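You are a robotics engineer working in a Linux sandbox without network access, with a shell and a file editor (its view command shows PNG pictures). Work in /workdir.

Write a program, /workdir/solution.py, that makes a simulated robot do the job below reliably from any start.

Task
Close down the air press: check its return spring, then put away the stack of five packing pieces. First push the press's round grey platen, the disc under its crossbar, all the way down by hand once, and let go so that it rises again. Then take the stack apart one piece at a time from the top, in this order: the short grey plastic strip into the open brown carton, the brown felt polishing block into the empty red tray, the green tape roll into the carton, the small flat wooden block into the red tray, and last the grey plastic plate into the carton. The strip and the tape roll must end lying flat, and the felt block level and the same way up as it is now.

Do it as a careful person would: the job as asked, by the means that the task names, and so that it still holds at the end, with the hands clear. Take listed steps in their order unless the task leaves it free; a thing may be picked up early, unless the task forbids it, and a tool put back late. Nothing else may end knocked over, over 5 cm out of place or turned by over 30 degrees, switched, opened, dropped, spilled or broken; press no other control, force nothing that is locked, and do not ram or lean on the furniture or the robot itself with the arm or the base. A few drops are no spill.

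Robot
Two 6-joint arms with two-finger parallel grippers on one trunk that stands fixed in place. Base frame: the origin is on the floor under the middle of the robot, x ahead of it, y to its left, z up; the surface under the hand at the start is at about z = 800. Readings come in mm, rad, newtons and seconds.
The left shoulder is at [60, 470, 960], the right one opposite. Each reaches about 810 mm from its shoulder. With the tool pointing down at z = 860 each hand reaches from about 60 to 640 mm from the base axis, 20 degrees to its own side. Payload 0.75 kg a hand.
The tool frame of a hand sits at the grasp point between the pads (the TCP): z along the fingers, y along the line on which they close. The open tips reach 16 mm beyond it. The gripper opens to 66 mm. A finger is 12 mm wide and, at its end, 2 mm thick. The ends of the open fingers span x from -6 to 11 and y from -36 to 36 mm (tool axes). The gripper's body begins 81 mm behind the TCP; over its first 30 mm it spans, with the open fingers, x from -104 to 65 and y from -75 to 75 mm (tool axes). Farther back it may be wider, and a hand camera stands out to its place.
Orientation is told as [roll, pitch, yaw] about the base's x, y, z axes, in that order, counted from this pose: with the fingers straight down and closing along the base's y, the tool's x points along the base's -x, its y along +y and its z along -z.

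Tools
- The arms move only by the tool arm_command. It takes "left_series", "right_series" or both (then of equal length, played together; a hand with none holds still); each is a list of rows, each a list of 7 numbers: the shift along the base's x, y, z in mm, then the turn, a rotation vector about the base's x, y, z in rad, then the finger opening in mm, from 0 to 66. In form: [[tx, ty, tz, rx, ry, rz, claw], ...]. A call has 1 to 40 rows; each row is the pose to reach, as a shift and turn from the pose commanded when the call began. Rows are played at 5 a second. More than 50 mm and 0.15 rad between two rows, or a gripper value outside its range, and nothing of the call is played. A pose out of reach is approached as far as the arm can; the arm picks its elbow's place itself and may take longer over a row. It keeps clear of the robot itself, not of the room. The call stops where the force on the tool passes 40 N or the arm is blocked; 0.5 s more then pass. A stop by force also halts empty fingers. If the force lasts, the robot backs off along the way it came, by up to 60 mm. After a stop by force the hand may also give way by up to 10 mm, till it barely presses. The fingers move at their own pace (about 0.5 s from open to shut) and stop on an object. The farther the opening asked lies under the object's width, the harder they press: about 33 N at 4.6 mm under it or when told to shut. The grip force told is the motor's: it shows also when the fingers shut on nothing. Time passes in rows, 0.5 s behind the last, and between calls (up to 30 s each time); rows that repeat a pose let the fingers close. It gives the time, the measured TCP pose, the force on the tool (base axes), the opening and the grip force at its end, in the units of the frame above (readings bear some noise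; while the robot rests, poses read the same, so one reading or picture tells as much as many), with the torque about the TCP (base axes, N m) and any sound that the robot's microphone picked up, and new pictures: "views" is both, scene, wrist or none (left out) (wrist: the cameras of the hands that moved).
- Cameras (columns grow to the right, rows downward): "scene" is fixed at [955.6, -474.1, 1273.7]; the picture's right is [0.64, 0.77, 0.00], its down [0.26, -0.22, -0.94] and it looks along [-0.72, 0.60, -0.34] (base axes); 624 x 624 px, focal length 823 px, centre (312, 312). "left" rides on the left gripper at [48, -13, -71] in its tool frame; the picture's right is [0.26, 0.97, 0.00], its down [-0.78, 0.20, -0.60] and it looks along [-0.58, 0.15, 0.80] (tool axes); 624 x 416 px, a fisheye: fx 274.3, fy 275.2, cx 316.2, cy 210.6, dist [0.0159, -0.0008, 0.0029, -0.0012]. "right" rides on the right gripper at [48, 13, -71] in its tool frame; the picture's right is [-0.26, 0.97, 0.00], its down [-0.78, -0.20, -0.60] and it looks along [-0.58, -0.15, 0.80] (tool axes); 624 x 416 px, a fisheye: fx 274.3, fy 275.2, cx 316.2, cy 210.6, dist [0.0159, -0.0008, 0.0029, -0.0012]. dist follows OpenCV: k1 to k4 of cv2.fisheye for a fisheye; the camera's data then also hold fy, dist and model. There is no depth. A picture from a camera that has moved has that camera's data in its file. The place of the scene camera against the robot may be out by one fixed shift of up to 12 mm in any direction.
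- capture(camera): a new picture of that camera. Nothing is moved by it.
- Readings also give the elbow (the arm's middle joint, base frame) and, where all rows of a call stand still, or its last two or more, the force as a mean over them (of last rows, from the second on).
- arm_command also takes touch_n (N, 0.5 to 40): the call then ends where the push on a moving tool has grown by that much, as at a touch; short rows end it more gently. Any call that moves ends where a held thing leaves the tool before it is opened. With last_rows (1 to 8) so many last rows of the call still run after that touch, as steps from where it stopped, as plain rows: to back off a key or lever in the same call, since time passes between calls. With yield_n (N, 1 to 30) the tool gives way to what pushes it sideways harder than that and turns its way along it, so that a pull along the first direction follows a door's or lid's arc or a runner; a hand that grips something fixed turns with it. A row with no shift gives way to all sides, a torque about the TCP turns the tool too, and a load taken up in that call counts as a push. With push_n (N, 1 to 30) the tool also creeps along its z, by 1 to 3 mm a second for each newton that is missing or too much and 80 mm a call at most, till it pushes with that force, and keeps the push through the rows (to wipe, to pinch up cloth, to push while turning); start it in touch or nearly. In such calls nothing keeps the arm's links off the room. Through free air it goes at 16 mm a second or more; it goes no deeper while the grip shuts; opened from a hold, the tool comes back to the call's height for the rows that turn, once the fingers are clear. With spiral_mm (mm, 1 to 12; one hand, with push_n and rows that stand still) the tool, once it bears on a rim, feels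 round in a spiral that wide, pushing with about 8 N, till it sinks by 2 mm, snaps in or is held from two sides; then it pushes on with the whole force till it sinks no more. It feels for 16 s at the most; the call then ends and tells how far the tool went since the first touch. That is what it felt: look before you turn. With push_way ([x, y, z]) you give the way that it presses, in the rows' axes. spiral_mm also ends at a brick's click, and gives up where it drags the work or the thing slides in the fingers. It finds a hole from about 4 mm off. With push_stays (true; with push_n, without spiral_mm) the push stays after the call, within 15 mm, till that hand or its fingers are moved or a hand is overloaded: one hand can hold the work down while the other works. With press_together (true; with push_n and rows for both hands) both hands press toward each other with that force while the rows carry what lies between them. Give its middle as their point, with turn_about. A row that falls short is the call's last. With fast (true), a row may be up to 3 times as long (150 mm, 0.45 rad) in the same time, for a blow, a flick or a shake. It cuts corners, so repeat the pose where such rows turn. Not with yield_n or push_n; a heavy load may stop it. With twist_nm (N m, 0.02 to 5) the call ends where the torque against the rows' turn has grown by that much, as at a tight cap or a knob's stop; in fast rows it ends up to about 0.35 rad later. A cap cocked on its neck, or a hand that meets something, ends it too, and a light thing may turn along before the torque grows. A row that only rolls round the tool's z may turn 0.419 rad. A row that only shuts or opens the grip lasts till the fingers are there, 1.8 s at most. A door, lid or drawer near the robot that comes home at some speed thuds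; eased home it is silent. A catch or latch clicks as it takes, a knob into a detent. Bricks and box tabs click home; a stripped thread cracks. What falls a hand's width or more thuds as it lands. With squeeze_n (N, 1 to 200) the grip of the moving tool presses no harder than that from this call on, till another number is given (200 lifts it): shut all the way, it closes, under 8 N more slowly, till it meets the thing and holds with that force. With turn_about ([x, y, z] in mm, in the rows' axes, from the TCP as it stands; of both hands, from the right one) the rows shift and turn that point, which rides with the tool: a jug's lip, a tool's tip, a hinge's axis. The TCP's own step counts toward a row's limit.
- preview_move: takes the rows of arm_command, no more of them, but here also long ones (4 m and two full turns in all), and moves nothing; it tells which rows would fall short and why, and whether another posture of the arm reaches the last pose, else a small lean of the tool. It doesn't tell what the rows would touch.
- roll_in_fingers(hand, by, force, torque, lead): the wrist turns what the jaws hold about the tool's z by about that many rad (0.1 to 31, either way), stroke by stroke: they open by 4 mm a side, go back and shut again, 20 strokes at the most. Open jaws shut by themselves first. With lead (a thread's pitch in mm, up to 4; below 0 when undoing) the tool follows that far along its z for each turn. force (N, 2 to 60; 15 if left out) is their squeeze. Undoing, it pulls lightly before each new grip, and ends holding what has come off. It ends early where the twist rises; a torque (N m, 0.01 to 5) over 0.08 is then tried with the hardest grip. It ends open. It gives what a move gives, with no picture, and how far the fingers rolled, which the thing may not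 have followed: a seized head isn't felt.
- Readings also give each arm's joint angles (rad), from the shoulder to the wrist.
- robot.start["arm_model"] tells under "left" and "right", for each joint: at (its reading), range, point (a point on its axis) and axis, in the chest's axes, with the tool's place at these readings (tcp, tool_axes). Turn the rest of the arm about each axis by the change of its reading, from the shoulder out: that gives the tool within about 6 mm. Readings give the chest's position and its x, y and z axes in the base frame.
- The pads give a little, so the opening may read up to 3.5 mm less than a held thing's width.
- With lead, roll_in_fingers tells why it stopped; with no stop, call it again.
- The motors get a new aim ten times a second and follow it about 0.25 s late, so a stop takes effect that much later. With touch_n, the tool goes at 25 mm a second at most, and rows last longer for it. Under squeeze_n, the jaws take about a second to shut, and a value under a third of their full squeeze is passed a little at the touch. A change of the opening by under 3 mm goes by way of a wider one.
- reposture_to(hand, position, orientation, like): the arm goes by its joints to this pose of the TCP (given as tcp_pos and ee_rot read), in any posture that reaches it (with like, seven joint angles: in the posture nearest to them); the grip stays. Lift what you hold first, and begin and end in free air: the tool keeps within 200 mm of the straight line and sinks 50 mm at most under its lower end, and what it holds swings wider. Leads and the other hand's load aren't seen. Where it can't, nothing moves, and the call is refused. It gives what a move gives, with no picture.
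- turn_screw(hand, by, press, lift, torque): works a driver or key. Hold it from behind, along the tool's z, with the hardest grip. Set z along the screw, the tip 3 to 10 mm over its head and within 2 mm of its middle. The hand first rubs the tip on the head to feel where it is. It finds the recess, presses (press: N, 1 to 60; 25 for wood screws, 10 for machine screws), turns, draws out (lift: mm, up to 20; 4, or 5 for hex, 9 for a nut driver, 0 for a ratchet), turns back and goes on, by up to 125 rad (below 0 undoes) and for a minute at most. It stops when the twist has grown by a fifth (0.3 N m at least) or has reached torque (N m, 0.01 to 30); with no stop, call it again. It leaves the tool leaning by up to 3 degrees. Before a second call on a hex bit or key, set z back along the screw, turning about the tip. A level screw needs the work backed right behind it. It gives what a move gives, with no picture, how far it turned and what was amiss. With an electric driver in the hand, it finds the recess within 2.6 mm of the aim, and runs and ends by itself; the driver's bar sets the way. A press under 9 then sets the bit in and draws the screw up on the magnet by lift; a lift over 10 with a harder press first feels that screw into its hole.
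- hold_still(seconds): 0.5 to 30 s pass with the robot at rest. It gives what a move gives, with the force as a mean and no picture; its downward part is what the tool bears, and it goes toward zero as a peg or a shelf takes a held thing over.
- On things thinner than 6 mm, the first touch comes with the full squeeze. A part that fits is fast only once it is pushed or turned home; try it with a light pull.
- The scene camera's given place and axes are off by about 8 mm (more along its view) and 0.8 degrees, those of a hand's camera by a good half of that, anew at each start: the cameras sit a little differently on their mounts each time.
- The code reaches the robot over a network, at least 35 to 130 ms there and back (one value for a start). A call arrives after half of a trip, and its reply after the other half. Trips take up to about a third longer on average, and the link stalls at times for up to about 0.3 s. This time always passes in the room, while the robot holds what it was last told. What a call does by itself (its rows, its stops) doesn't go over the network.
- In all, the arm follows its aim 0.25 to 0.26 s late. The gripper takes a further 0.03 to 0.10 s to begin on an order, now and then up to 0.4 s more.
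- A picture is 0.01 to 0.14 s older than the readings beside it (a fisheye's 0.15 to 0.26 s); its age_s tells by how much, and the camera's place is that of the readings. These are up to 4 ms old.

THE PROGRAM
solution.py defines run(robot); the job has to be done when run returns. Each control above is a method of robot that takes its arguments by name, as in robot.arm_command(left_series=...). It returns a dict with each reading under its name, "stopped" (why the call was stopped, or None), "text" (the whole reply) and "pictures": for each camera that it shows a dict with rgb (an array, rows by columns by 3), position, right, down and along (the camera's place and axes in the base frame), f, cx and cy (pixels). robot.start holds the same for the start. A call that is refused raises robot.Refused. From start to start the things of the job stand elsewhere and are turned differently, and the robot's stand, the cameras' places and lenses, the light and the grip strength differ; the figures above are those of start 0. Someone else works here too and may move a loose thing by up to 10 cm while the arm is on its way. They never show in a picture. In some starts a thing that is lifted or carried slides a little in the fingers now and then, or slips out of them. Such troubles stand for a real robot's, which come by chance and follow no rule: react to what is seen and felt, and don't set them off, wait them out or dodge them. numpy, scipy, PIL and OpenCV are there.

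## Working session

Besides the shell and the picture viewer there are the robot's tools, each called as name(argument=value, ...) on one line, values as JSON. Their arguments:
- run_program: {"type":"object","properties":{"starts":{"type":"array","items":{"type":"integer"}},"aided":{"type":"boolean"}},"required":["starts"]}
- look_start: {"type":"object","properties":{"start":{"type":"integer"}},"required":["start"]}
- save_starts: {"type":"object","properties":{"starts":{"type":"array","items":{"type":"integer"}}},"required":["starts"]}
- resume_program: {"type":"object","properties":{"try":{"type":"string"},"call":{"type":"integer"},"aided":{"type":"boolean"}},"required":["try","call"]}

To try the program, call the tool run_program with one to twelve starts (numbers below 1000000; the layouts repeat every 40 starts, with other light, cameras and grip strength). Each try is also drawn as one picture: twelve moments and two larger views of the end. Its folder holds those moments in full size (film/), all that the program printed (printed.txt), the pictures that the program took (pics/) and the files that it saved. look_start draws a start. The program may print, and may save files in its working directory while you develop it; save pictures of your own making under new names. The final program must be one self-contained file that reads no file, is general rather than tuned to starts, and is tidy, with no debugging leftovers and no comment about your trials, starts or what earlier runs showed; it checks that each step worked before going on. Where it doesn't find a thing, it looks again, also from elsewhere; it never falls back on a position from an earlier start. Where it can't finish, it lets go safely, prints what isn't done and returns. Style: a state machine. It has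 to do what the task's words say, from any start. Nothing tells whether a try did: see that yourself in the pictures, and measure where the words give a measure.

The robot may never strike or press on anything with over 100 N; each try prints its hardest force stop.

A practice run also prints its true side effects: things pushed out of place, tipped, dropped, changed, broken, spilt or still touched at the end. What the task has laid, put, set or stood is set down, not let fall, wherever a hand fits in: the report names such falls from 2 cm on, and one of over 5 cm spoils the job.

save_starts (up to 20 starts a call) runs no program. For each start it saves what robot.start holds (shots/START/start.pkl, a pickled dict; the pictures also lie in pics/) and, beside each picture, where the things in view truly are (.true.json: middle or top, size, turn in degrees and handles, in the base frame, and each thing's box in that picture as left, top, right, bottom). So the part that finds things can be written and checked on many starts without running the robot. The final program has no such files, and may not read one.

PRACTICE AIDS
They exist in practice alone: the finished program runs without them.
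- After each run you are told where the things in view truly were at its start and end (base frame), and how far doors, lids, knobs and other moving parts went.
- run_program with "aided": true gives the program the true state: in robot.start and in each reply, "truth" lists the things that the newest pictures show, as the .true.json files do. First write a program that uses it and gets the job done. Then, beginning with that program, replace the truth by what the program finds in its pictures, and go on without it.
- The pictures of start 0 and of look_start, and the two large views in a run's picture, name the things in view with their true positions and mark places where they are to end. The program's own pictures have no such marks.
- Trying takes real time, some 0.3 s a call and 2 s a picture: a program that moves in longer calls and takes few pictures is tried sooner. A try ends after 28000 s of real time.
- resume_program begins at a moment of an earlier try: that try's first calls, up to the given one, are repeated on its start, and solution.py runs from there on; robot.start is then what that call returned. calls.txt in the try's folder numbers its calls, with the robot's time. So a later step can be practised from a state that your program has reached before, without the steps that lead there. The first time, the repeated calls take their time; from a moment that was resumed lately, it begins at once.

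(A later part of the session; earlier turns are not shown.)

```bash
cd /workdir && cat src/a_geometry.py src/b_arm.py
```

```text
"""Close down the air press: push its platen down once, then put away the stack.

Lengths are in mm and angles in rad; a pose is a 4 x 4 matrix. One Kalman filter, fed with the
outlines that the hand cameras see, learns where the things are and how far each hand is off its
readings. The state machine at the end of the file (Job) acts on that estimate.
"""
import itertools
import re
from contextlib import suppress
from functools import cache, partial, reduce

import cv2
import numpy as np
from numpy.linalg import inv, norm
from scipy.spatial import ConvexHull
from scipy.spatial.transform import Rotation

BENCH = 800.0       # height of the work surface
WIDE_OPEN = 66.0    # largest finger opening
TIP = np.array([4.3, 0.0, 16.3])    # middle of the fingertips, tool frame
WALL = 2.5          # thickness of the containers' walls and floors
BAR_ANGLE = 0.681   # direction of the press's crossbar
PLATEN_RADIUS, PLATEN_TOP, PLATEN_STROKE = 32.5, 148.0, 70.0
HOSES = {"blue": [(-110, -20, 124), (-108, -100, 124), (-112, -125, 50)],       # in the press's frame
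         "red": [(-14, 40, 278), (-20, 100, 262), (-21, 135, 230), (-21, 143, 60)]}
POLE = np.array([-161.0, -291.0, 0.0])     # an upright beside the press, in its frame
X, Y, Z = np.eye(3)
RANDOM = np.random.default_rng(0)


# ------------------------------------------------------------------ rigid motions

def frame(position=(0, 0, 0), rotation=np.eye(3)):
    """Pose, or array of poses, from positions and rotation matrices."""
    position = np.asarray(position, float)
    pose = np.zeros(np.broadcast_shapes(position.shape[:-1], rotation.shape[:-2]) + (4, 4))
    pose[..., :3, :3], pose[..., :3, 3], pose[..., 3, 3] = rotation, position, 1
    return pose


def turn(vector):
    """Rotation matrices of rotation vectors."""
    vector = np.array(vector, float)
    return Rotation.from_rotvec(vector.reshape(-1, 3)).as_matrix().reshape(vector.shape + (3,))


def about(axis, angle):
    return turn(np.multiply.outer(angle, axis))


def place(pose, points):
    """Points of a pose's own frame in the outer frame."""
    if np.ndim(points) == 1:
        return pose[..., :3, :3] @ points + pose[..., :3, 3]
    return points @ pose[..., :3, :3].swapaxes(-1, -2) + pose[..., None, :3, 3]


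def shifted(pose, shift):
    return frame(pose[..., :3, 3] + shift, pose[..., :3, :3])


def nudged(pose, twist):
    """The pose shifted by twist[:3] and turned about its own origin by twist[3:]."""
    return frame(pose[..., :3, 3] + twist[..., :3], turn(twist[..., 3:]) @ pose[..., :3, :3])


def twist_between(start, end):
    change = end[..., :3, :3] @ start[..., :3, :3].swapaxes(-1, -2)
    vector = Rotation.from_matrix(change.reshape(-1, 3, 3)).as_rotvec().reshape(change.shape[:-1])
    return np.concatenate([end[..., :3, 3] - start[..., :3, 3], vector], -1)


def heading(pose):
    return np.arctan2(pose[1, 0], pose[0, 0])


def unit(vector):
    return vector / (norm(vector, axis=-1, keepdims=True) + 1e-12)


def ramp(value, zero_at, one_at):
    return np.clip((value - zero_at) / (one_at - zero_at), 0, 1)


def grid(*axes):
    """Every combination of the given values, as one array per axis."""
    return [values.ravel() for values in np.meshgrid(*axes, indexing="ij")]


def circle(count):
    return np.arange(count) * 2 * np.pi / count


def evolve(guesses, score, mutate, scales, keep, brood):
    """Random search that breeds from the best guesses at shrinking scales; gives the winner."""
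    for scale in scales:
        best = guesses[np.argsort(-score(guesses, scale))[:keep]]
        guesses = np.concatenate([best, mutate(np.repeat(best, brood, 0), scale)])
    return guesses[np.argmax(score(guesses, scales[-1]))]


# ------------------------------------------------------------------ shapes

class Solid:
    """A convex body: its face planes and points spread along its edges."""

    def __init__(self, corners, colour=None, step=4.0, creased=False, skip=lambda point: False):
        self.corners, self.colour = np.array(corners, float), colour
        hull = ConvexHull(self.corners)
        self.planes = np.unique(hull.equations.round(6), axis=0)
        samples = []
        for face, neighbours in enumerate(hull.neighbors):
            for corner, other in enumerate(neighbours):
                first, second = hull.equations[[face, other], :3]
                if other < face or first @ second > 0.9999:
                    continue
                start, end = self.corners[np.delete(hull.simplices[face], corner)]
                count = max(1, round(norm(end - start) / step))
                span = unit(np.cross(first, second)) * norm(end - start) / count
                samples += [(start + (end - start) * (i + 0.5) / count, span, first, second)
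                            for i in range(count)]
        samples = [sample for sample in samples if not skip(sample[0])]
        self.points, self.spans, self.first, self.second = np.array(samples).swapaxes(0, 1)
        self.creases = creased & ((self.first * self.second).sum(1) < 0.5)

    def distance(self, points):
        """A lower bound of the distance of points from the body, negative inside."""
        return reduce(np.maximum, (points @ plane[:3] + plane[3] for plane in self.planes))

    def entry(self, eye, rays):
        """After how many times its length each ray from the eye enters the body (inf: never)."""
        slope = rays @ self.planes[:, :3].T
        crossing = -(eye @ self.planes[:, :3].T + self.planes[:, 3]) / np.where(slope == 0, 1e-12, slope)
        enter = np.where(slope < 0, crossing, 0).max(-1)
        return np.where(enter < np.where(slope >= 0, crossing, np.inf).min(-1), enter, np.inf)


def cuboid(xs, ys, zs):
    return np.array(list(itertools.product(xs, ys, zs)), float)


def slab(length, width, *heights):
    return cuboid((-length / 2, length / 2), (-width / 2, width / 2), heights)


def drum(diameter, *heights, sides=36):
    angle, height = grid(circle(sides), heights)
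    return np.c_[diameter / 2 * np.cos(angle), diameter / 2 * np.sin(angle), height]


def hose(radius, *course):
    """Corners of the straight pieces that stand for a hose."""
    knot = slab(2 * radius, 2 * radius, -radius, radius)
    return [np.vstack([knot + start, knot + end]) for start, end in itertools.pairwise(course)]


def finger(side, opening, back):
    """Corners of a finger from its tip to the tool's z = back; it tapers evenly."""
    length = TIP[2] - back
    root = cuboid((-0.8 - 0.353 * length, 9.4 + 0.201 * length), (0.088 * length, 0.455 * length), [back])
    corners = np.vstack([cuboid((-0.8, 9.4), (0, 0.4), [TIP[2]]), root])
    return (corners + Y * opening / 2) * (1, side, 1)


@cache
def hand_solids(arm_side, opening):
    """The two fingers, their carriages, the rail, the motor, the two cameras, the wrist and the crank."""
    parts = [finger(side, opening, -56) for side in (-1, 1)]
    parts += [(cuboid((-20, 16), (4, 27), (-80, -56)) + Y * opening / 2) * (1, side, 1) for side in (-1, 1)]
    parts += [np.vstack([cuboid((-24, 16), (-75, 75), (-99, -81)), cuboid((-12, 5), (-72, 72), [-73]),
                         cuboid([19], (-45, 45), (-99, -73))]),
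              cuboid((-36, 12), (-20, 20), (-165, -99)),
              slab(15, 17, -7.5, 7.5) @ about(Y, 0.63) + (53.5, -14.5 * arm_side, -78.5),
              np.vstack([cuboid((-22, 55), (-22, 22), (-12, 12)) @ about(Y, -0.44) + (-87, 0, -115),
                         cuboid([-51], (-16, 16), [-100])]),
              cuboid((-30, 30), (-30, 30), (-220, -140)),
              cuboid((0, 28), (-50, 50), (-99, -90))]
    return [Solid(corners, step=100) for corners in parts]


class Thing:
    """Something to be found: the solids that show in pictures, and those that are in the way."""

    def __init__(self, name, looks, body=None, masks=(), plainness=0.55):
        self.name, self.looks, self.body = name, looks, looks if body is None else body
        self.masks = masks      # solids of its own that can hide its outline
        self.plainness = plainness      # share of its outline that a search must find
        self.colour = looks[0].colour
        self.corners = np.vstack([solid.corners for solid in looks])
        self.size = np.ptp(self.corners, axis=0)
        self.grips = [(side * axis, np.zeros(3), width) for axis, width in zip((X, Y, Z), self.size)
                      for side in (-1, 1) if width < WIDE_OPEN - 5]     # closing axis, middle, width
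        self.rests = about(X, [0.0])    # the ways in which it can lie
        self.may_lean = False   # whether it may end up on top of others, not quite level
        self.pose = None        # in the base frame, or in the tool frame of the holder
        self.holder = None
        self.slots = None       # its place in the filter's state

    def top(self):
        return place(self.pose, self.corners)[:, 2].max()

    def bottom(self):
        return place(self.pose, self.corners)[:, 2].min()

    def holds(self, other):
        """Whether the middle of another thing lies inside this one's box."""
        return (abs(place(inv(self.pose), other.pose[:3, 3])) < self.size / 2).all()


def make_block(name, length, width, height, colour, may_lean=False):
    block = Thing(name, [Solid(slab(length, width, -height / 2, height / 2), colour)])
    block.may_lean = may_lean
    return block


def make_felt_block():
    sole = Solid(slab(60, 40, -16, -10), "pale")
    back = Solid(np.vstack([slab(59, 39, -10, 12.5), slab(57, 37, 15), slab(52, 32, 16)]), "brown")
    block = Thing("felt block", [back, sole], [Solid(slab(60, 40, -16, 16), "brown")], [sole, back])
    block.rests = np.concatenate([about(X, circle(4)), about(Y, circle(4)[1::2])])
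    return block


def make_tape_roll():
    roll = Thing("tape roll", [Solid(drum(62, -9.5, 9.5), "green")],
                 [Solid(drum(62.5, -9.5, 9.5, sides=18), "green")])
    roll.grips = [(side * axis, 25 * spoke, width) for spoke in drum(2, 0, sides=24)
                  for axis, width in ((spoke, 12), (Z, 19)) for side in (-1, 1)]
    return roll


def make_stack(pieces):
    """The pieces, top one first, as one thing, and the height of each one's middle in it."""
    thickness = np.array([piece.size[2] for piece in pieces])
    heights = thickness.sum() / 2 - np.cumsum(thickness) + thickness / 2
    looks = [Solid(solid.corners + height * Z, solid.colour, 8)
             for piece, height in zip(pieces, heights) for solid in piece.looks]
    looks.sort(key=lambda solid: solid.colour in ("grey", "pale"))      # a telling colour first
    return Thing("stack", looks, masks=looks), heights


def make_container(name, length, width, height, colour):
    half = height / 2
    shell = np.vstack([slab(length - 1.8, width - 1.8, -half), slab(length - 0.5, width - 0.5, half)])
    walls = [slab(WALL, width, -half, half) + side * X * (length - WALL) / 2 for side in (-1, 1)]
    walls += [slab(length, WALL, -half, half) + side * Y * (width - WALL) / 2 for side in (-1, 1)]
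    floor = Solid(slab(length, width, -half, WALL - half), colour, step=200)
    shell = Solid(shell, colour, 5, skip=lambda point: point[2] < 0 and abs(point[:2]).min() < 44)  # labels
    return Thing(name, [shell], [Solid(corners, colour, 6) for corners in walls] + [floor], plainness=0.75)


def make_fingers(opening):
    return Thing("fingers", [Solid(finger(side, opening, -32), "dark", 2, skip=lambda point: point[2] < -31)
                             for side in (-1, 1)])


def make_platen():
    return Thing("platen", [Solid(drum(2 * PLATEN_RADIUS, PLATEN_TOP - 14, PLATEN_TOP), None, creased=True)])


def make_press():
    """The press, about the point of the bench under its ram; its x points away from the operator."""
    bar = Solid(slab(227, 19, 152, 170.5) @ about(Z, BAR_ANGLE).T, None, 6)
    cylinder = Solid(drum(23, 170, 280, sides=16), None, 6)
    pipe = Solid(drum(9.3, 5, 130, sides=12) + (-110.8, 16.4, 0), None, 8)
    parts = [slab(28, 28, 0, 152) + side * np.array([81, 65, 0]) for side in (-1, 1)]
    parts += [slab(14, 14, 170, 178) + (-81, -65, 0), drum(26, 170, 297, sides=6)]
    parts += [np.vstack([drum(11, 0, 132, sides=8), drum(7, 135.5, sides=8)]) + (-111, 16, 0)]
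    parts += hose(5, (-111, 16, 124), *HOSES["blue"]) + hose(5, (0, 0, 278), *HOSES["red"])
    parts += [cuboid((-35, 90), (-160, 45), (0, 60)), cuboid((-165, -35), (-210, 31), (0, 55)),
              cuboid((-146, -15), (225, 450), (0, 48)), cuboid((-142, -15), (-310, -220), (0, 90)),
              cuboid((-30, 70), (-195, -72), (0, 72)), cuboid((-28, 60), (-320, -197), (0, 105)),
              slab(28, 28, 0, 700) + POLE, slab(48, 38, 250, 700) + (-203, -302, 0)]
    return Thing("press", [bar, cylinder, pipe], [bar] + [Solid(corners, step=8) for corners in parts], [bar], 0.68)


# ------------------------------------------------------------------ arms

class Setback(Exception):
    """A step did not work out."""


class Blocked(Setback):
    """A move was stopped before its end."""

    def row(self):
        return int(next(iter(re.findall(r"row (\d+)", str(self))), 0))


class Arm:
    """One arm: its kinematics, its learnt errors and moves that make up for joint friction."""

    JOINTS = [0, 1, 3, 4, 5, 6]     # the readings that belong to real joints
    SAG = np.array([0, 14, 8, 0, 0, 0]) * 1e-3          # mean lag of a joint behind its aim
    STICTION = np.array([2, 17, 9, 3, 3, 1]) * 1e-3     # added lag against the way it moves
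    STIFFNESS = np.array([100, 180, 215, 45, 60, 18]) * 1e3     # N mm per rad
    AT_EASE = 35.0      # so far short of full reach, the arm moves freely
    OFFSET, PLAY, BASE, HAND, MOUNT = (slice(i, i + 6) for i in range(0, 30, 6))
    ERROR_SIGMA = np.array([0.02, 0.02, 0.02, 0.04, 0.04, 0.04,
                            0.0012, 0.0015, 0.0015, 0.003, 0.003, 0.003,
                            6, 6, 6, 0.007, 0.007, 0.007,
                            1, 1, 1, 0.008, 0.008, 0.008,
                            4, 4, 4, 0.009, 0.009, 0.009])

    def __init__(self, robot, name):
        self.robot, self.name = robot, name
        model = robot.start["arm_model"][name]
        points = np.array(model["point"])[self.JOINTS]
        self.limits = np.array(model["range"])[self.JOINTS]
        self.shoulder = points[1] + robot.start["chest position"]
        self.side = np.sign(self.shoulder[1])
        self.signs = np.where([1, 0, 0, 1, 0, 1], np.sign(model["axis"][0][2]), 1)
        self.upper, self.fore = norm(points[2] - points[1]), norm(points[4] - points[2])
        self.span, self.hand = self.upper + self.fore - 1, norm(model["tcp"] - points[4])
        self.crook = np.arccos(unit(points[4] - points[2]) @ unit(points[2] - points[1]))
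        self.crook = model["at"][3] - self.crook    # elbow reading at which the arm is straight
        self.errors, self.slots = np.zeros(30), None
        self.read(robot.start)
        self.stiction, self.load, self.leanings = self.STICTION, np.zeros(3), 0
        self.aim, self.claw = self.joints - self.lag(self.joints, 0), WIDE_OPEN
        self.calibrated = False
        picture = robot.start["pictures"][name]
        axes = Rotation.from_matrix(np.c_[picture["right"], picture["down"], picture["along"]])
        self.mount = inv(self.forward(self.joints)) @ frame(picture["position"], axes.as_matrix())
        self.lens = Lens(picture)
        self.last_look = self.joints

    def read(self, reply):
        self.joints = np.array(reply[self.name + "_joint angles"])[self.JOINTS]
        self.opening = reply[self.name + "_grip_width"]
        self.force = np.array(reply[self.name + "_ft_force"])
        self.heard = reply.get("heard", "")

    def solids(self, opening):
        return hand_solids(self.side, round(opening))

    def forward(self, joints):
        """Tool pose of an ideal arm at these joint angles."""
        waist, shoulder, elbow, swivel, pitch, roll = np.moveaxis(joints * self.signs, -1, 0)
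        upper = about(Z, waist) @ about(Y, shoulder + self.crook)
        fore = about(Z, waist) @ about(Y, shoulder + elbow)
        tool = fore @ about(Z, swivel) @ about(Y, pitch) @ about(Z, roll)
        return frame(self.shoulder + (self.upper * upper + self.fore * fore + self.hand * tool) @ Z, tool)

    def reach(self, joints):
        """From the shoulder to the wrist."""
        return place(self.forward(joints), -self.hand * Z) - self.shoulder

    def is_bearing(self):
        """Whether something holds the hand up with more force than friction would feign."""
        reach = unit(self.reach(self.joints))
        return self.force @ unit(Z - reach[2] * reach) > 12

    def base(self, errors):
        return nudged(frame(self.shoulder), errors[..., self.BASE]) @ frame(-self.shoulder)

    def tool(self, joints=None, errors=None):
        """Where the tool truly is at these readings, as far as the arm's errors are known."""
        joints = self.joints if joints is None else joints
        errors = self.errors if errors is None else errors
        ideal = self.forward(joints + errors[..., self.OFFSET] + errors[..., self.PLAY])
        return self.base(errors) @ ideal @ nudged(frame(), errors[..., self.HAND])

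    def solve(self, pose, reserve=6):
        """Readings that bring the tool to a pose, or a reserve short of full reach; and the reach to spare."""
        ideal = inv(self.base(self.errors)) @ pose @ inv(nudged(frame(), self.errors[self.HAND]))
        x, y, z = np.moveaxis(place(ideal, -self.hand * Z) - self.shoulder, -1, 0)
        spare = self.span - np.sqrt(x * x + y * y + z * z)
        stretch = self.span - np.clip(spare, reserve, 500)
        bend = np.arccos((stretch ** 2 - self.upper ** 2 - self.fore ** 2) / (2 * self.upper * self.fore))
        lean = np.arctan2(np.hypot(x, y), z) - np.arctan2(np.sin(bend), self.upper / self.fore + np.cos(bend))
        waist = np.arctan2(y, x)
        wrist = (about(Z, waist) @ about(Y, lean + bend)).swapaxes(-1, -2) @ ideal[..., :3, :3]
        joints = np.stack([waist, lean - self.crook, bend + self.crook,
                           np.arctan2(wrist[..., 1, 2], wrist[..., 0, 2]),
                           np.arccos(np.clip(wrist[..., 2, 2], -1, 1)),
                           np.arctan2(wrist[..., 2, 1], -wrist[..., 2, 0])], -1)
        joints = joints * self.signs - self.errors[self.OFFSET] - self.errors[self.PLAY]
        room = np.minimum(joints - self.limits[:, 0], self.limits[:, 1] - joints).min(-1)
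        room = np.minimum(room, joints[..., 4] - 0.2)
        return joints, np.minimum(spare, 300 * (room - 0.04))

    def play(self, aims, claw=None, rest=1, **options):
        """Send joint aims as rows of arm_command."""
        claw = self.claw if claw is None else float(np.clip(claw, 0, WIDE_OPEN))
        steps = [self.aim]
        for aim in aims:
            gap = twist_between(self.forward(steps[-1]), self.forward(aim))
            count = int(max(norm(gap[:3]) / 45, norm(gap[3:]) / 0.14)) + 1
            steps += list(np.linspace(steps[-1], aim, count + 1)[1:])
        claws = list(np.linspace(self.claw, claw, len(steps))[1:]) + [claw] * rest
        steps = steps[1:] + steps[-1:] * rest
        for first in range(0, len(steps), 40):
            part = slice(first, first + 40)
            rows = np.c_[twist_between(self.forward(self.aim), self.forward(np.array(steps[part]))), claws[part]]
            reply = self.robot.arm_command(**{self.name + "_series": rows.tolist()}, **options)
            self.read(reply)
            self.aim, self.claw = steps[part][-1], claws[part][-1]
            if reply["stopped"]:
                self.aim, self.load, self.leanings = self.joints, np.zeros(3), 5
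                raise Blocked(reply["stopped"])
            if "out of reach" in reply["text"]:
                self.aim = self.joints
                raise Blocked("the hand falls short of its aim")
        return reply

    def raise_elbow(self):
        """An elbow that has sunk through the straight position comes back as the straight arm sinks."""
        if self.joints[2] < self.crook:
            path = np.tile(self.joints, (3, 1))
            path[:, 1] -= 0.25, 0.15, 0.4
            path[:, 2] = self.crook, self.crook, self.crook + 0.5
            self.aim = self.joints - self.lag(self.joints, 0)
            self.play(path)

    def lag(self, joints, way):
        """How far the joints rest off their aims after moving a given way (-1 to 1 for each)."""
        load = np.ones(6)
        load[1] = norm(self.reach(joints)[:2]) / 500
        return load * self.SAG - way * (0.4 + 0.6 * load) * self.stiction

    def follow(self, path, claw=None, retries=4):
        """Move along a path of readings, each aim led by the lag; the miss teaches the friction."""
        start, middle, bore = self.joints, self.lag(self.joints, 0), self.is_bearing()
        way = way_before = np.clip((start - self.aim - middle) / (self.lag(start, 1) - middle), -1, 1)
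        self.aim, self.leanings = self.aim if bore else start - self.lag(start, way), 0
        aims, anchor = [], start
        for joints in path:
            moving = abs(joints - anchor) > 0.0015
            way, anchor = np.where(moving, np.sign(joints - anchor), way), np.where(moving, joints, anchor)
            if not aims:
                aims.append(0.3 * self.aim + 0.7 * (start - self.lag(start, way)))
            aims.append(joints - self.lag(joints, way))
        try:
            self.play(aims, claw)
        except Blocked:     # near full reach, friction alone can trip the force stop
            if not retries or self.joints[2] - self.crook > 0.9:
                raise
            return self.follow(path[np.argmin(norm(path - self.joints, axis=1)):], claw, retries - 1)
        miss = (self.joints - path[-1]) * (not self.is_bearing())
        overshoot = np.clip(miss * (way - way_before) / 2, -self.STICTION, self.STICTION) * (not bore)
        self.stiction = np.clip(self.stiction - 0.15 * overshoot, 0.3 * self.STICTION, 2 * self.STICTION)
        self.aim = self.aim + 0.6 * (abs(self.joints - start) > 0.003) * miss

    def strain(self, joints, point, force):
        """How far a force on a point of the tool holds the joints off their aims."""
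        work = place(self.forward(joints + 1e-5 * np.eye(7, 6, -1)), point) @ force
        return (work[1:] - work[0]) / 1e-5 / self.STIFFNESS

    def lean(self, path, point, loads, sinks):
        """Move along a path of readings while a point of the tool bears the given forces."""
        def aim(joints, way, load, drag):
            return (joints - self.lag(joints, way * (1, 0, 0, 1, 1, 1)) - self.strain(joints, point, load)
                    - self.strain(joints, -self.hand * Z, drag))

        self.leanings += 1      # the force read tells the aim: well along the arm, and on average in height
        felt = aim(self.joints, np.zeros(6), self.load, self.force - self.load)
        stray, along = self.reach(felt) - self.reach(self.aim), unit(self.reach(self.aim))
        stray = along * (along @ stray) + Z * stray[2] / min(self.leanings, 5)
        self.aim = self.solve(shifted(self.tool(self.aim), stray), reserve=0)[0]
        ways = (np.diff([self.joints, *path], axis=0) / 0.002).clip(-1, 1)
        drag = (4 if sinks else -8) * Z     # the friction of shoulder and elbow, as a force on the wrist
        self.play([aim(*row, drag) for row in zip(path, ways, loads)])
        self.load = loads[-1]

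    def path_to(self, pose, step, joints=None):
        """Readings that take the tool along a straight line while the wrist joints turn evenly."""
        joints = self.joints if joints is None else joints
        start, end = self.tool(joints), self.solve(pose)[0]
        count = int(max(norm(pose[:3, 3] - start[:3, 3]), 250 * abs(end - joints).max()) / step) + 1
        share = np.linspace(0, 1, count + 1)[1:, None]
        share = (share + 0.5 - 0.5 * np.cos(np.pi * share)) / 2
        turning = self.tool(joints + share * (end - joints))
        reserve = np.interp(share[:, 0], (0, 1), self.span - norm(self.reach(np.array([joints, end])), axis=1))
        path = self.solve(frame(start[:3, 3] + share * (pose - start)[:3, 3], turning[:, :3, :3]),
                          np.minimum(reserve, self.AT_EASE))[0]
        path = np.unwrap(np.vstack([joints, path]), axis=0)[1:]
        return np.clip(path, self.limits[:, 0] + 0.03, self.limits[:, 1] - 0.03)

    def move(self, pose, step=25.0, within=None):
        """Go to a pose at about `step` mm a row; with `within`, correct till it is that near."""
        self.follow(self.path_to(pose, step))
        for _ in range(5 if within else 0):
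            miss = place(self.tool(), TIP) - place(pose, TIP)
            if norm(miss) < within or (self.is_bearing() and miss[2] > 0):
                break
            self.follow(self.path_to(pose, step))

    def grip(self, opening, rows=1):
        try:
            self.play([self.aim] * rows, opening, rest=2)
        except Blocked:     # the hand bears on something: ease it first
            self.move(shifted(self.tool(), 2 * Z))
            self.play([self.aim] * rows, opening, rest=2)

    def photograph(self):
        reply = self.play([self.aim], views="wrist")
        return View(self, reply["pictures"][self.name]["rgb"])
```

```bash
cd /workdir && cat src/c_vision.py
```

```text
# ------------------------------------------------------------------ pictures

class Lens:
    """A hand camera's fisheye model."""

    def __init__(self, picture):
        self.focal = np.array([picture["f"], picture["fy"]])
        self.centre = np.array([picture["cx"], picture["cy"]])
        self.warp = np.r_[np.array(picture["dist"])[::-1], 1]
        self.cast = None    # the camera's colour cast, once it has been measured
        rows, columns = picture["rgb"].shape[:2]
        self.cells = np.stack(np.meshgrid(np.arange(0.5, columns, 2), np.arange(0.5, rows, 2)), -1)
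        offset = (self.cells - self.centre) / self.focal
        angles = np.linspace(0, 1.5, 300)
        angle = np.interp(norm(offset, axis=-1), angles * np.polyval(self.warp, angles ** 2), angles)
        self.rays = np.dstack([unit(offset) * np.sin(angle)[..., None], np.cos(angle)])
        self.blind = angle > 1.08
        self.blind[[0, -1]] = True

    def pixels(self, points):
        radius = np.hypot(points[..., 0], points[..., 1]) + 1e-9
        angle = np.minimum(np.arctan2(radius, points[..., 2]), 1.6)
        scale = angle * np.polyval(self.warp, angle ** 2) / radius
        return self.centre + self.focal * points[..., :2] * scale[..., None]

    def depth(self, solids, pose):
        """Half-size picture of the distance to solids whose pose in the camera's frame is given."""
        depth = np.full(self.blind.shape, 1e4, np.float32)
        for solid in solids:
            towards = unit(place(pose, solid.corners))
            axis = unit(towards.mean(0))
            spread = (towards @ axis).min()
            near = self.rays @ axis >= (spread if spread > 0 else -1)
            entry = solid.entry(inv(pose)[:3, 3], self.rays[near] @ pose[:3, :3])
            depth[near] = np.minimum(depth[near], entry)
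        return depth


def lookup(image, pixels):
    column, row = np.moveaxis(np.rint(pixels).astype(int), -1, 0)
    return image[row.clip(0, image.shape[0] - 1), column.clip(0, image.shape[1] - 1)]


class View:
    """One picture of a hand camera, sorted into colours, with the readings that go with it."""

    def __init__(self, arm, rgb):
        self.arm, self.lens, self.rgb = arm, arm.lens, rgb
        self.joints, self.opening = arm.joints, arm.opening
        image = cv2.GaussianBlur(rgb.astype(np.float32), (0, 0), 0.7)
        chroma = np.log(image[..., ::2] + 8) - np.log(image[..., 1:2] + 8)
        if self.lens.cast is None:
            lit, cast = chroma[(image.min(2) > 70) & (image.max(2) < 235)], np.zeros(2, np.float32)
            for radius in (0.2, 0.12, 0.08, 0.05):
                cast = np.vstack([cast, lit[norm(lit - cast, axis=1) < radius]]).mean(0)
            self.lens.cast = cast
        warm, cold = np.moveaxis(chroma - self.lens.cast, -1, 0)
        hue, saturation, light = np.degrees(np.arctan2(cold, warm)), np.hypot(warm, cold), image.mean(2)
        violet = cold + 1.2 * warm + 0.03 * ramp(light, 70, 30)     # the tinge of the grey plastic
        self.colours = {
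            "red": ramp(abs(hue + 3), 28, 18) * ramp(saturation, 0.15, 0.33),
            "brown": ramp(abs(hue + 54), 26, 16) * ramp(saturation, 0.1, 0.25),
            "green": ramp(abs(hue + 140), 40, 25) * ramp(saturation, 0.15, 0.35),
            "blue": ramp(abs(hue - 105), 35, 22) * ramp(saturation, 0.2, 0.4),
            "grey": ramp(saturation, 0.32, 0.22) * ramp(light, 160, 130) * ramp(violet, 0.032, 0.072),
            "pale": ramp(saturation, 0.35, 0.25) * ramp(light, 50, 80),
            "dark": ramp(image.max(2), 80, 50)}
        image[..., ::2] /= np.exp(self.lens.cast)
        self.shades = np.dstack([image.mean(2), 2 * (image[..., ::2] - image[..., 1:2])])
        self.cover = {}     # for each thing: depth of all else, and where that has the thing's colour

    def outline(self, thing, solid, poses):
        """The solid's visible outline for each of the poses (camera frame).

        Gives, per outline point: the pose's index, the point on the solid, its pixel, the outward
        direction in the picture and the length in pixels that it stands for.
        """
        eyes = -np.einsum("hji,hj->hi", poses[:, :3, :3], poses[:, :3, 3])
        first, second = (eyes @ side.T > (side * solid.points).sum(1) for side in (solid.first, solid.second))
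        which, sample = np.nonzero((first != second) | (first & solid.creases))
        points, rotations = solid.points[sample], poses[which, :3, :3]
        seen = np.einsum("nij,nj->ni", rotations, points) + poses[which, :3, 3]
        pixels = self.lens.pixels(seen)
        along = self.lens.pixels(seen + np.einsum("nij,nj->ni", rotations, solid.spans[sample])) - pixels
        outward = unit(along)[:, ::-1] * (-1, 1) * np.where(first[which, sample], 1, -1)[:, None]
        free = norm(seen, axis=1) < lookup(self.cover[thing][0], pixels / 2 - 0.25)
        for mask in thing.masks:
            if mask is not solid:
                free &= mask.entry(eyes[which], points - eyes[which]) > 0.995
        return which[free], points[free], pixels[free], outward[free], norm(along[free], axis=1)

    def evidence(self, thing, poses, reach=2.5):
        """For each pose: how many pixels of outline the picture bears out, and how many should show."""
        borne, shown = np.zeros((2, len(poses)))
        for solid in thing.looks:
            which, _, pixels, outward, length = self.outline(thing, solid, poses)
            inner, outer = pixels - reach * outward, pixels + reach * outward
            inside, outside = lookup(self.shades, inner), lookup(self.shades, outer)
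            proof = ramp(norm(inside - outside, axis=1) / (20 + inside[:, 0]), 0.06, 0.25)
            if solid.colour:
                colour = self.colours[solid.colour]
                alike = lookup(self.cover[thing][1], outer / 2 - 0.25)
                change = np.maximum(1 - lookup(colour, outer), 0.7 * np.maximum(alike, proof))
                proof = lookup(colour, inner) * change * (0.6 + 0.4 * proof)
            lit = 0.3 + 0.7 * ramp(inside[:, 0], 20, 45)    # deep shade tells little either way
            borne += np.bincount(which, proof * length, len(poses))
            shown += np.bincount(which, np.maximum(proof, lit) * length, len(poses))
        return borne, shown

    def edges(self, thing, pose, reach):
        """Outline points, the edge pixels found within reach of them, their normals and weights."""
        found = []
        offsets = np.arange(-reach - 3, reach + 3.1, 0.5)
        for solid in thing.looks:
            _, points, pixels, outward, length = self.outline(thing, solid, pose[None])
            if not len(points):
                continue
            lines = (pixels[:, None] + offsets[:, None] * outward[:, None]).astype(np.float32)
            shades = cv2.remap(self.shades, lines, None, cv2.INTER_CUBIC, borderMode=cv2.BORDER_REPLICATE)
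            slope = norm(shades[:, 6:-4] - shades[:, 4:-6], axis=2)
            before, here, after = slope[:, :-2], slope[:, 1:-1], slope[:, 2:]
            merit = ((here >= before) & (here > after) & (here > 3.5)) * np.minimum(here, 25)
            merit *= np.exp(-0.5 * (offsets[6:-6] / reach) ** 2)
            if solid.colour:
                colour = cv2.remap(self.colours[solid.colour], lines, None, cv2.INTER_LINEAR)
                merit *= np.maximum(colour[:, 1:-11] - colour[:, 11:-1] - 0.3, 0)
            keep = np.flatnonzero(merit.max(1) > 0)
            peak = keep, merit[keep].argmax(1)
            shift = offsets[6:-6][peak[1]] + (before - after)[peak] / (before - 2 * here + after)[peak] / 4
            found.append((points[keep], pixels[keep] + shift[:, None] * outward[keep], outward[keep],
                          np.minimum(length[keep] / 6, 1)))
        return [np.concatenate(column) for column in zip(*found)]


# ------------------------------------------------------------------ the estimate

SLIDE = np.array([1, 1, 0, 0, 0, 0])        # ways in which a thing can be off, per mm: shifted,
FLAT = np.array([1, 1, 0, 0, 0, 0.02])      # turned as well,
FREE = np.array([1, 1, 1, 0.03, 0.03, 0.03])    # or anyhow
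SEATED = 0.15 * FREE                        # how well a thing lies on what is under it
SLIP = np.array([2, 0.3, 2, 0.015, 0.06, 0.015])    # how a piece can shift in the fingers
FOUND = SEATED + (10, 10, 0, 0, 0, 0.08)    # how well a search places a thing
MISS_COST = 0.4     # a pose scores its pixels of outline that are borne out, less this share of all


class World:
    """Kalman filter over the errors of both arms and the poses of all things."""

    GOOD_MATCH = 0.55   # share of its outline that must be borne out for a thing to count as seen
    IN_VIEW = 60        # pixels of outline that must show for a picture to tell anything

    def __init__(self, arms, things):
        self.arms, self.things = arms, things
        sigma = []
        for member in arms + things:
            own = Arm.ERROR_SIGMA if member in arms else FREE
            member.slots = np.arange(len(own)) + len(sigma)
            sigma += list(own)
        self.cov = np.diag(np.square(sigma))

    def known(self):
        return [thing for thing in self.things if thing.pose is not None]

    def standing(self):
        return [thing for thing in self.known() if not thing.holder]

    def put(self, thing, pose, sigma, holder=None):
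        """Start a thing's estimate afresh."""
        thing.pose, thing.holder = pose, holder
        self.fade(thing.slots, 0, sigma)

    def fade(self, slots, share, sigma):
        self.cov[slots] *= share
        self.cov[:, slots] *= share
        self.cov[slots, slots] += (1 - share ** 2) * sigma ** 2

    def contents(self, container):
        return [thing for thing in self.standing() if thing is not container and container.holds(thing)]

    def doubt(self, thing, sigma):
        """Allow that a thing has shifted a little, and with it what it contains."""
        group = [thing] + ([] if thing.holder else self.contents(thing))
        for one, other in itertools.product(group, group):
            self.cov[one.slots, other.slots] += sigma ** 2

    def to_camera(self, view, held=False, errors=None):
        """Transform into a view's camera frame from the base frame or, if held, the tool frame."""
        arm = view.arm
        errors = arm.errors if errors is None else errors
        mount = nudged(arm.mount, errors[..., Arm.MOUNT])
        return inv(mount if held else arm.tool(view.joints, errors) @ mount)

    def linearise(self, view, thing, change=0.0):
        """A thing's pose in the camera's frame after a change of the state, and its derivative."""
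        count, step = len(self.cov), 1e-5
        changes = change + step * np.eye(count + 1, count, -1)
        pose = thing.pose if thing.slots is None else nudged(thing.pose, changes[:, thing.slots])
        poses = self.to_camera(view, thing.holder, view.arm.errors + changes[:, view.arm.slots]) @ pose
        return poses[0], twist_between(poses[0], poses[1:]).T / step

    def find_cover(self, view, things):
        """Work out for each of the things what else is expected in the picture."""
        fingers = view.lens.depth(view.arm.solids(view.opening)[:5], self.to_camera(view, held=True))
        fingers = cv2.erode(np.where(view.lens.blind, 0, fingers), np.ones((5, 5)))
        depths = {other: view.lens.depth(other.body, self.to_camera(view, other.holder) @ other.pose)
                  for other in self.known() if other.holder in (None, view.arm)}
        for thing in things:
            nearest, alike = np.full_like(fingers, 1e4), np.zeros_like(fingers)
            for other, depth in depths.items():
                if other is not thing:
                    alike[depth < nearest] = other.colour == thing.colour
                    nearest = np.minimum(nearest, depth)
            nearest = np.minimum(1.01 * nearest + 1, cv2.erode(nearest, np.ones((3, 3))) + 12)
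            own = np.where(view.lens.blind, 0, 1e4) if thing.name == "fingers" else fingers
            view.cover[thing] = np.minimum(nearest, own), alike

    def track(self, view, thing):
        """The pose in the camera's frame that fits best among those that the estimate allows."""
        pose, slope = self.linearise(view, thing)
        spread = np.linalg.cholesky(slope @ self.cov @ slope.T + 1e-10 * np.eye(6))
        guesses = np.vstack([np.zeros(6), 1.3 * RANDOM.normal(size=(1200, 6))])
        blur = view.lens.pixels(nudged(pose, guesses @ spread.T)[:, :3, 3]).std(0).max()

        def score(tries, scale):
            poses = nudged(pose, tries @ spread.T)
            borne, shown = view.evidence(thing, poses, np.clip(blur * scale, 2, 7))
            return borne - MISS_COST * shown - 2 * (tries ** 2).sum(1)

        scales = [scale for scale in 0.5 * 0.65 ** np.arange(8) if scale > min(0.3, 0.5 / blur)]
        best = evolve(guesses[:int(100 + 50 * blur)], score,
                      lambda tries, scale: tries + scale * RANDOM.normal(size=tries.shape), scales, 12, 16)
        return nudged(pose, spread @ best)

    def verdict(self, view, thing, pose):
        """True if the picture shows the thing at that pose, False if not, None if it can't tell."""
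        borne, shown = np.ravel(view.evidence(thing, pose[None]))
        return None if shown < self.IN_VIEW else bool(borne > self.GOOD_MATCH * shown)

    def fit(self, view, poses):
        """The change of the state, and its covariance, that lays the outlines on the edges."""
        prior, change = inv(self.cov), np.zeros(len(self.cov))
        information = prior
        for reach, outliers in ((4, (50, 8, 2)), (3, (1.5, 1)), (2, (0.7, 0.7))):
            edges = {thing: view.edges(thing, pose, reach) for thing, pose in poses.items()}
            poses = dict(poses)
            for outlier in outliers:
                information, pull = prior.copy(), prior @ change
                for thing in filter(edges.get, edges):
                    points, pixels, normals, weights = edges[thing]
                    poses[thing], slope = self.linearise(view, thing, change)
                    near = nudged(poses[thing], 1e-5 * np.eye(7, 6, -1))
                    miss = ((view.lens.pixels(place(near, points)) - pixels) * normals).sum(-1)
                    rows = (miss[1:] - miss[0]).T / 1e-5
                    weighted = rows.T * weights / (1 + (miss[0] / outlier) ** 2)
                    information += slope.T @ (weighted @ rows) @ slope
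                    pull += slope.T @ (weighted @ miss[0])
                change = change - np.linalg.solve(information, pull)
        return change, inv(information)

    def observe(self, view, things=None):
        """Take in a picture. Gives the verdict on each known thing."""
        arm = view.arm
        memory = 0.9 * np.exp(-2 * norm(view.joints - arm.last_look))
        self.fade(arm.slots[Arm.PLAY], memory, Arm.ERROR_SIGMA[Arm.PLAY])
        arm.errors[Arm.PLAY] *= memory
        arm.last_look = view.joints
        things = things or [thing for thing in self.known() if thing.holder in (None, arm)]
        self.find_cover(view, things)
        poses = {thing: self.track(view, thing) for thing in things
                 if self.verdict(view, thing, self.to_camera(view, thing.holder) @ thing.pose) is not None}
        verdicts = {thing: self.verdict(view, thing, pose) for thing, pose in poses.items()}
        change, cov = self.fit(view, {thing: poses[thing] for thing in poses if verdicts[thing]})
        self.cov = (cov + cov.T) / 2
        for member in self.arms:
            member.errors = member.errors + change[member.slots]
        for thing in self.known():
            thing.pose = nudged(thing.pose, change[thing.slots])
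        return verdicts

    def align_camera(self, views):
        """Learn how a camera sits on its hand from the open fingers, dark in all of the pictures."""
        view = View(views[0].arm, np.max([view.rgb for view in views], axis=0))
        fingers = make_fingers(view.opening)
        fingers.pose, fingers.holder = frame(), view.arm
        return self.observe(view, [fingers]).get(fingers) and self.observe(view, [fingers]).get(fingers)

    def spots(self, view, thing, heights):
        """Points at the given heights that lie behind random pixels of the thing's colour."""
        odds = cv2.blur(view.colours[thing.colour], (5, 5))[::2, ::2] ** 4
        odds = odds * (view.cover[thing][0] > 120) * (1.02 - view.cover[thing][1])
        camera = inv(self.to_camera(view))
        rays = view.lens.rays.reshape(-1, 3) @ camera[:3, :3].T
        odds = (odds.ravel().astype(float) + 1e-9) * (rays[:, 2] < -0.25)
        rays = rays[RANDOM.choice(len(rays), len(heights), p=odds / odds.sum())]
        return camera[:3, 3] + rays * ((heights - camera[2, 3]) / rays[:, 2])[:, None]

    def press_guesses(self, views):
        """The places along the bench's far side that lay the press's hoses on thin coloured lines."""
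        poses = frame(np.stack(grid(np.arange(450, 900, 5), np.arange(-450, 450, 5), [BENCH]), 1))
        misses = np.zeros(len(poses))
        for view, (colour, course) in itertools.product(views, HOSES.items()):
            lines = cv2.morphologyEx(view.colours[colour], cv2.MORPH_TOPHAT, np.ones((9, 9)))
            gaps = cv2.distanceTransform(np.uint8(lines < 0.5), cv2.DIST_L2, 3)
            points = np.linspace(course[:-1], course[1:], 4, endpoint=False).reshape(-1, 3)
            misses += lookup(gaps, view.lens.pixels(place(self.to_camera(view) @ poses, points))).clip(max=10).sum(1)
        return poses[np.argsort(misses)[:50]]

    def resting_guesses(self, views, thing, levels=(BENCH,), near=None):
        """Poses at one of the levels, behind pixels of the thing's colour, in reach or near a given pose."""
        guesses = []
        for view in views:
            count = 3000 // len(views)
            rests = thing.rests[RANDOM.integers(len(thing.rests), size=count)]
            spots = self.spots(view, thing, RANDOM.choice(levels, count) + abs(rests[:, 2]) @ thing.size / 2)
            guesses.append(frame(spots, about(Z, RANDOM.uniform(0, 2 * np.pi, count)) @ rests))
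        guesses = np.concatenate(guesses)
        centres, radius = ([arm.shoulder for arm in self.arms], 680) if near is None else ([near[:3, 3]], 70)
        distances = np.min([norm(guesses[:, :3, 3] - centre, axis=1) for centre in centres], axis=0)
        return guesses[distances <= max(radius, distances.min())]

    def tally(self, views, thing, poses, reach=4):
        """The evidence of several pictures together."""
        return sum(np.array(view.evidence(thing, self.to_camera(view, thing.holder) @ poses, reach)) for view in views)

    def score(self, views, thing, poses, reach=2.5):
        return (1, -MISS_COST) @ self.tally(views, thing, poses, reach)

    def shows(self, views, thing, pose):
        """Whether the pictures together show the thing at this pose."""
        self.prepare(views, thing)
        borne, shown = self.tally(views, thing, pose[None])[:, 0]
        return borne > max(thing.plainness * shown, 3 * self.IN_VIEW)

    def belies(self, views, thing):
        """Whether the pictures together show that the thing is not where it is thought to be."""
        self.prepare(views, thing)
        borne, shown = self.tally(views, thing, thing.pose[None])[:, 0]
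        return shown > 3 * self.IN_VIEW and borne < 0.35 * shown

    def search(self, views, thing, guesses, freedom=FLAT):
        """The pose near any of the guesses that the pictures together bear out best."""
        def mutate(poses, scale):
            return nudged(poses, scale * freedom * RANDOM.normal(size=(len(poses), 6)))

        return evolve(guesses, lambda poses, scale: self.score(views, thing, poses, np.clip(scale, 2, 7)),
                      mutate, (8, 6, 5, 4, 3, 2, 1.5, 1, 0.7), 40, 10)

    def prepare(self, views, thing):
        for view in views:
            self.find_cover(view, [thing])

    def best_fit(self, views, things, openings):
        """Take in the pictures after each of several opening steps, and keep the best outcome.

        If none shows any of the things, the estimate stays as it was. Tells whether one did.
        """
        def save():
            return self.cov.copy(), [arm.errors.copy() for arm in self.arms], [thing.pose for thing in self.things]

        def restore(cov, errors, poses):
            self.cov = cov.copy()
            for arm, values in zip(self.arms, errors):
                arm.errors = values.copy()
            for thing, pose in zip(self.things, poses):
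                thing.pose = pose

        def clearness(view):
            self.find_cover(view, things)
            return sum(self.tally([view], thing, thing.pose[None])[1, 0] for thing in things)

        outcomes = [(0, save())]
        for opening in openings:
            restore(*outcomes[0][1])
            opening()
            for view in sorted(views, key=clearness, reverse=True):
                self.observe(view, things)
            scores = [self.score(views, thing, thing.pose[None])[0] for thing in things
                      if self.shows(views, thing, thing.pose)]
            outcomes.append((sum(scores), save()))
        score, state = max(outcomes, key=lambda outcome: outcome[0])
        restore(*state)
        return score > 0

    def calibrate(self, views, things):
        """Learn an arm's errors from its pictures of known things."""
        things = [thing for thing in things if thing.pose is not None]
        return bool(things) and self.best_fit(views, things, [partial(self.observe, view, things) for view in views[:3]])

    def find_container(self, views, container):
        """Each picture is searched by itself, as they may not agree before the arm is calibrated."""
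        def sight(view):
            self.find_cover(view, [container])
            pose = self.search([view], container, self.resting_guesses([view], container), FREE * (1, 1, 1, 0.2, 0.2, 1))
            self.put(container, frame((*pose[:2, 3], BENCH + container.size[2] / 2), about(Z, heading(pose))), FOUND + 20 * SLIDE)
            self.observe(view, [container])

        self.best_fit(views, [container], [partial(sight, view) for view in views[-5:]])

    def find_press(self, views, press):
        self.prepare(views, press)
        pose = self.search(views, press, self.press_guesses(views), SLIDE / 2)
        self.best_fit(views, [press], [partial(self.put, press, pose, SEATED + FLAT + 15 * SLIDE)])

    def find_stack(self, views, pieces):
        """Look for these pieces lying on one another, the first on top."""
        stack, heights = make_stack(pieces)
        self.prepare(views, stack)
        pose = self.search(views, stack, self.resting_guesses(views, stack))
        stack.pose = pose
        found = self.shows(views, stack, pose) and not any(thing.holds(stack) for thing in self.known())
        for piece, height in zip(pieces, heights):
            self.put(piece, shifted(pose, height * Z), SEATED + 2 * FLAT)
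        if found and self.shows(views, pieces[0], pieces[0].pose):
            return True
        self.forget(*pieces)
        return False

    def find_piece(self, views, piece, levels, near):
        """Look for a piece that rests at one of the levels or leans on something."""
        self.prepare(views, piece)
        guesses = self.resting_guesses(views, piece, levels, near)
        resting = self.search(views, piece, guesses)
        guesses[::3] = resting
        leaning = self.search(views, piece, nudged(guesses, 10 * FREE * RANDOM.normal(size=(len(guesses), 6))), FREE)
        is_resting = (1.15, -1) @ self.score(views, piece, np.array([resting, leaning])) > 0
        pose, sigma = (resting, FOUND + FREE / 2) if is_resting else (leaning, 4 * FREE)
        self.best_fit(views, [piece], [partial(self.put, piece, pose, sigma)])

    @staticmethod
    def forget(*things):
        for thing in things:
            thing.pose = thing.holder = None

    def has_moved(self, view, thing):
        """Check whether a thing was pushed or has slipped; if so, follow it and all that went with it."""
        spread, freedom, sigma, group = 4 * SLIP, SLIP / 2, 2 * SLIP, [thing]
        if not thing.holder:
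            spread, freedom, sigma = 45 * SLIDE + 15 * FLAT, FLAT, FOUND
            group = [other for other in self.standing() if norm((other.pose - thing.pose)[:2, 3]) < 60]
        self.find_cover(view, group)
        camera = self.to_camera(view, thing.holder)
        here = inv(camera) @ self.track(view, thing)
        borne, shown = self.tally([view], thing, here[None], 2.5)[:, 0]
        if borne > max(0.85 * shown, self.IN_VIEW):
            return False
        steps = RANDOM.normal(size=(5000, 6)).clip(-2, 2) * RANDOM.choice([0.12, 1, 1, 1, 1], (5000, 1))
        there = self.search([view], thing, nudged(thing.pose, spread * steps), freedom)
        old, new = self.score([view], thing, np.array([here, there]))
        if new < old + 0.15 * shown + 25 or not self.verdict(view, thing, camera @ there):
            return False
        motion = there @ inv(thing.pose)
        for other in group:
            old, new = self.score([view], other, np.array([other.pose, motion @ other.pose]), 4)
            if new >= old or other is thing:
                self.put(other, motion @ other.pose, sigma, thing.holder)
        return True

    def platen_is_down(self, view, press):
        """Whether a picture shows the platen at the bottom of its travel rather than at the top."""
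        platen = make_platen()
        self.find_cover(view, [platen])
        offsets = 2 * RANDOM.normal(size=(500, 3))
        up, down = (self.score([view], platen, shifted(press.pose, offsets - depth * Z)).max()
                    for depth in (0, PLATEN_STROKE))
        return down > up
```

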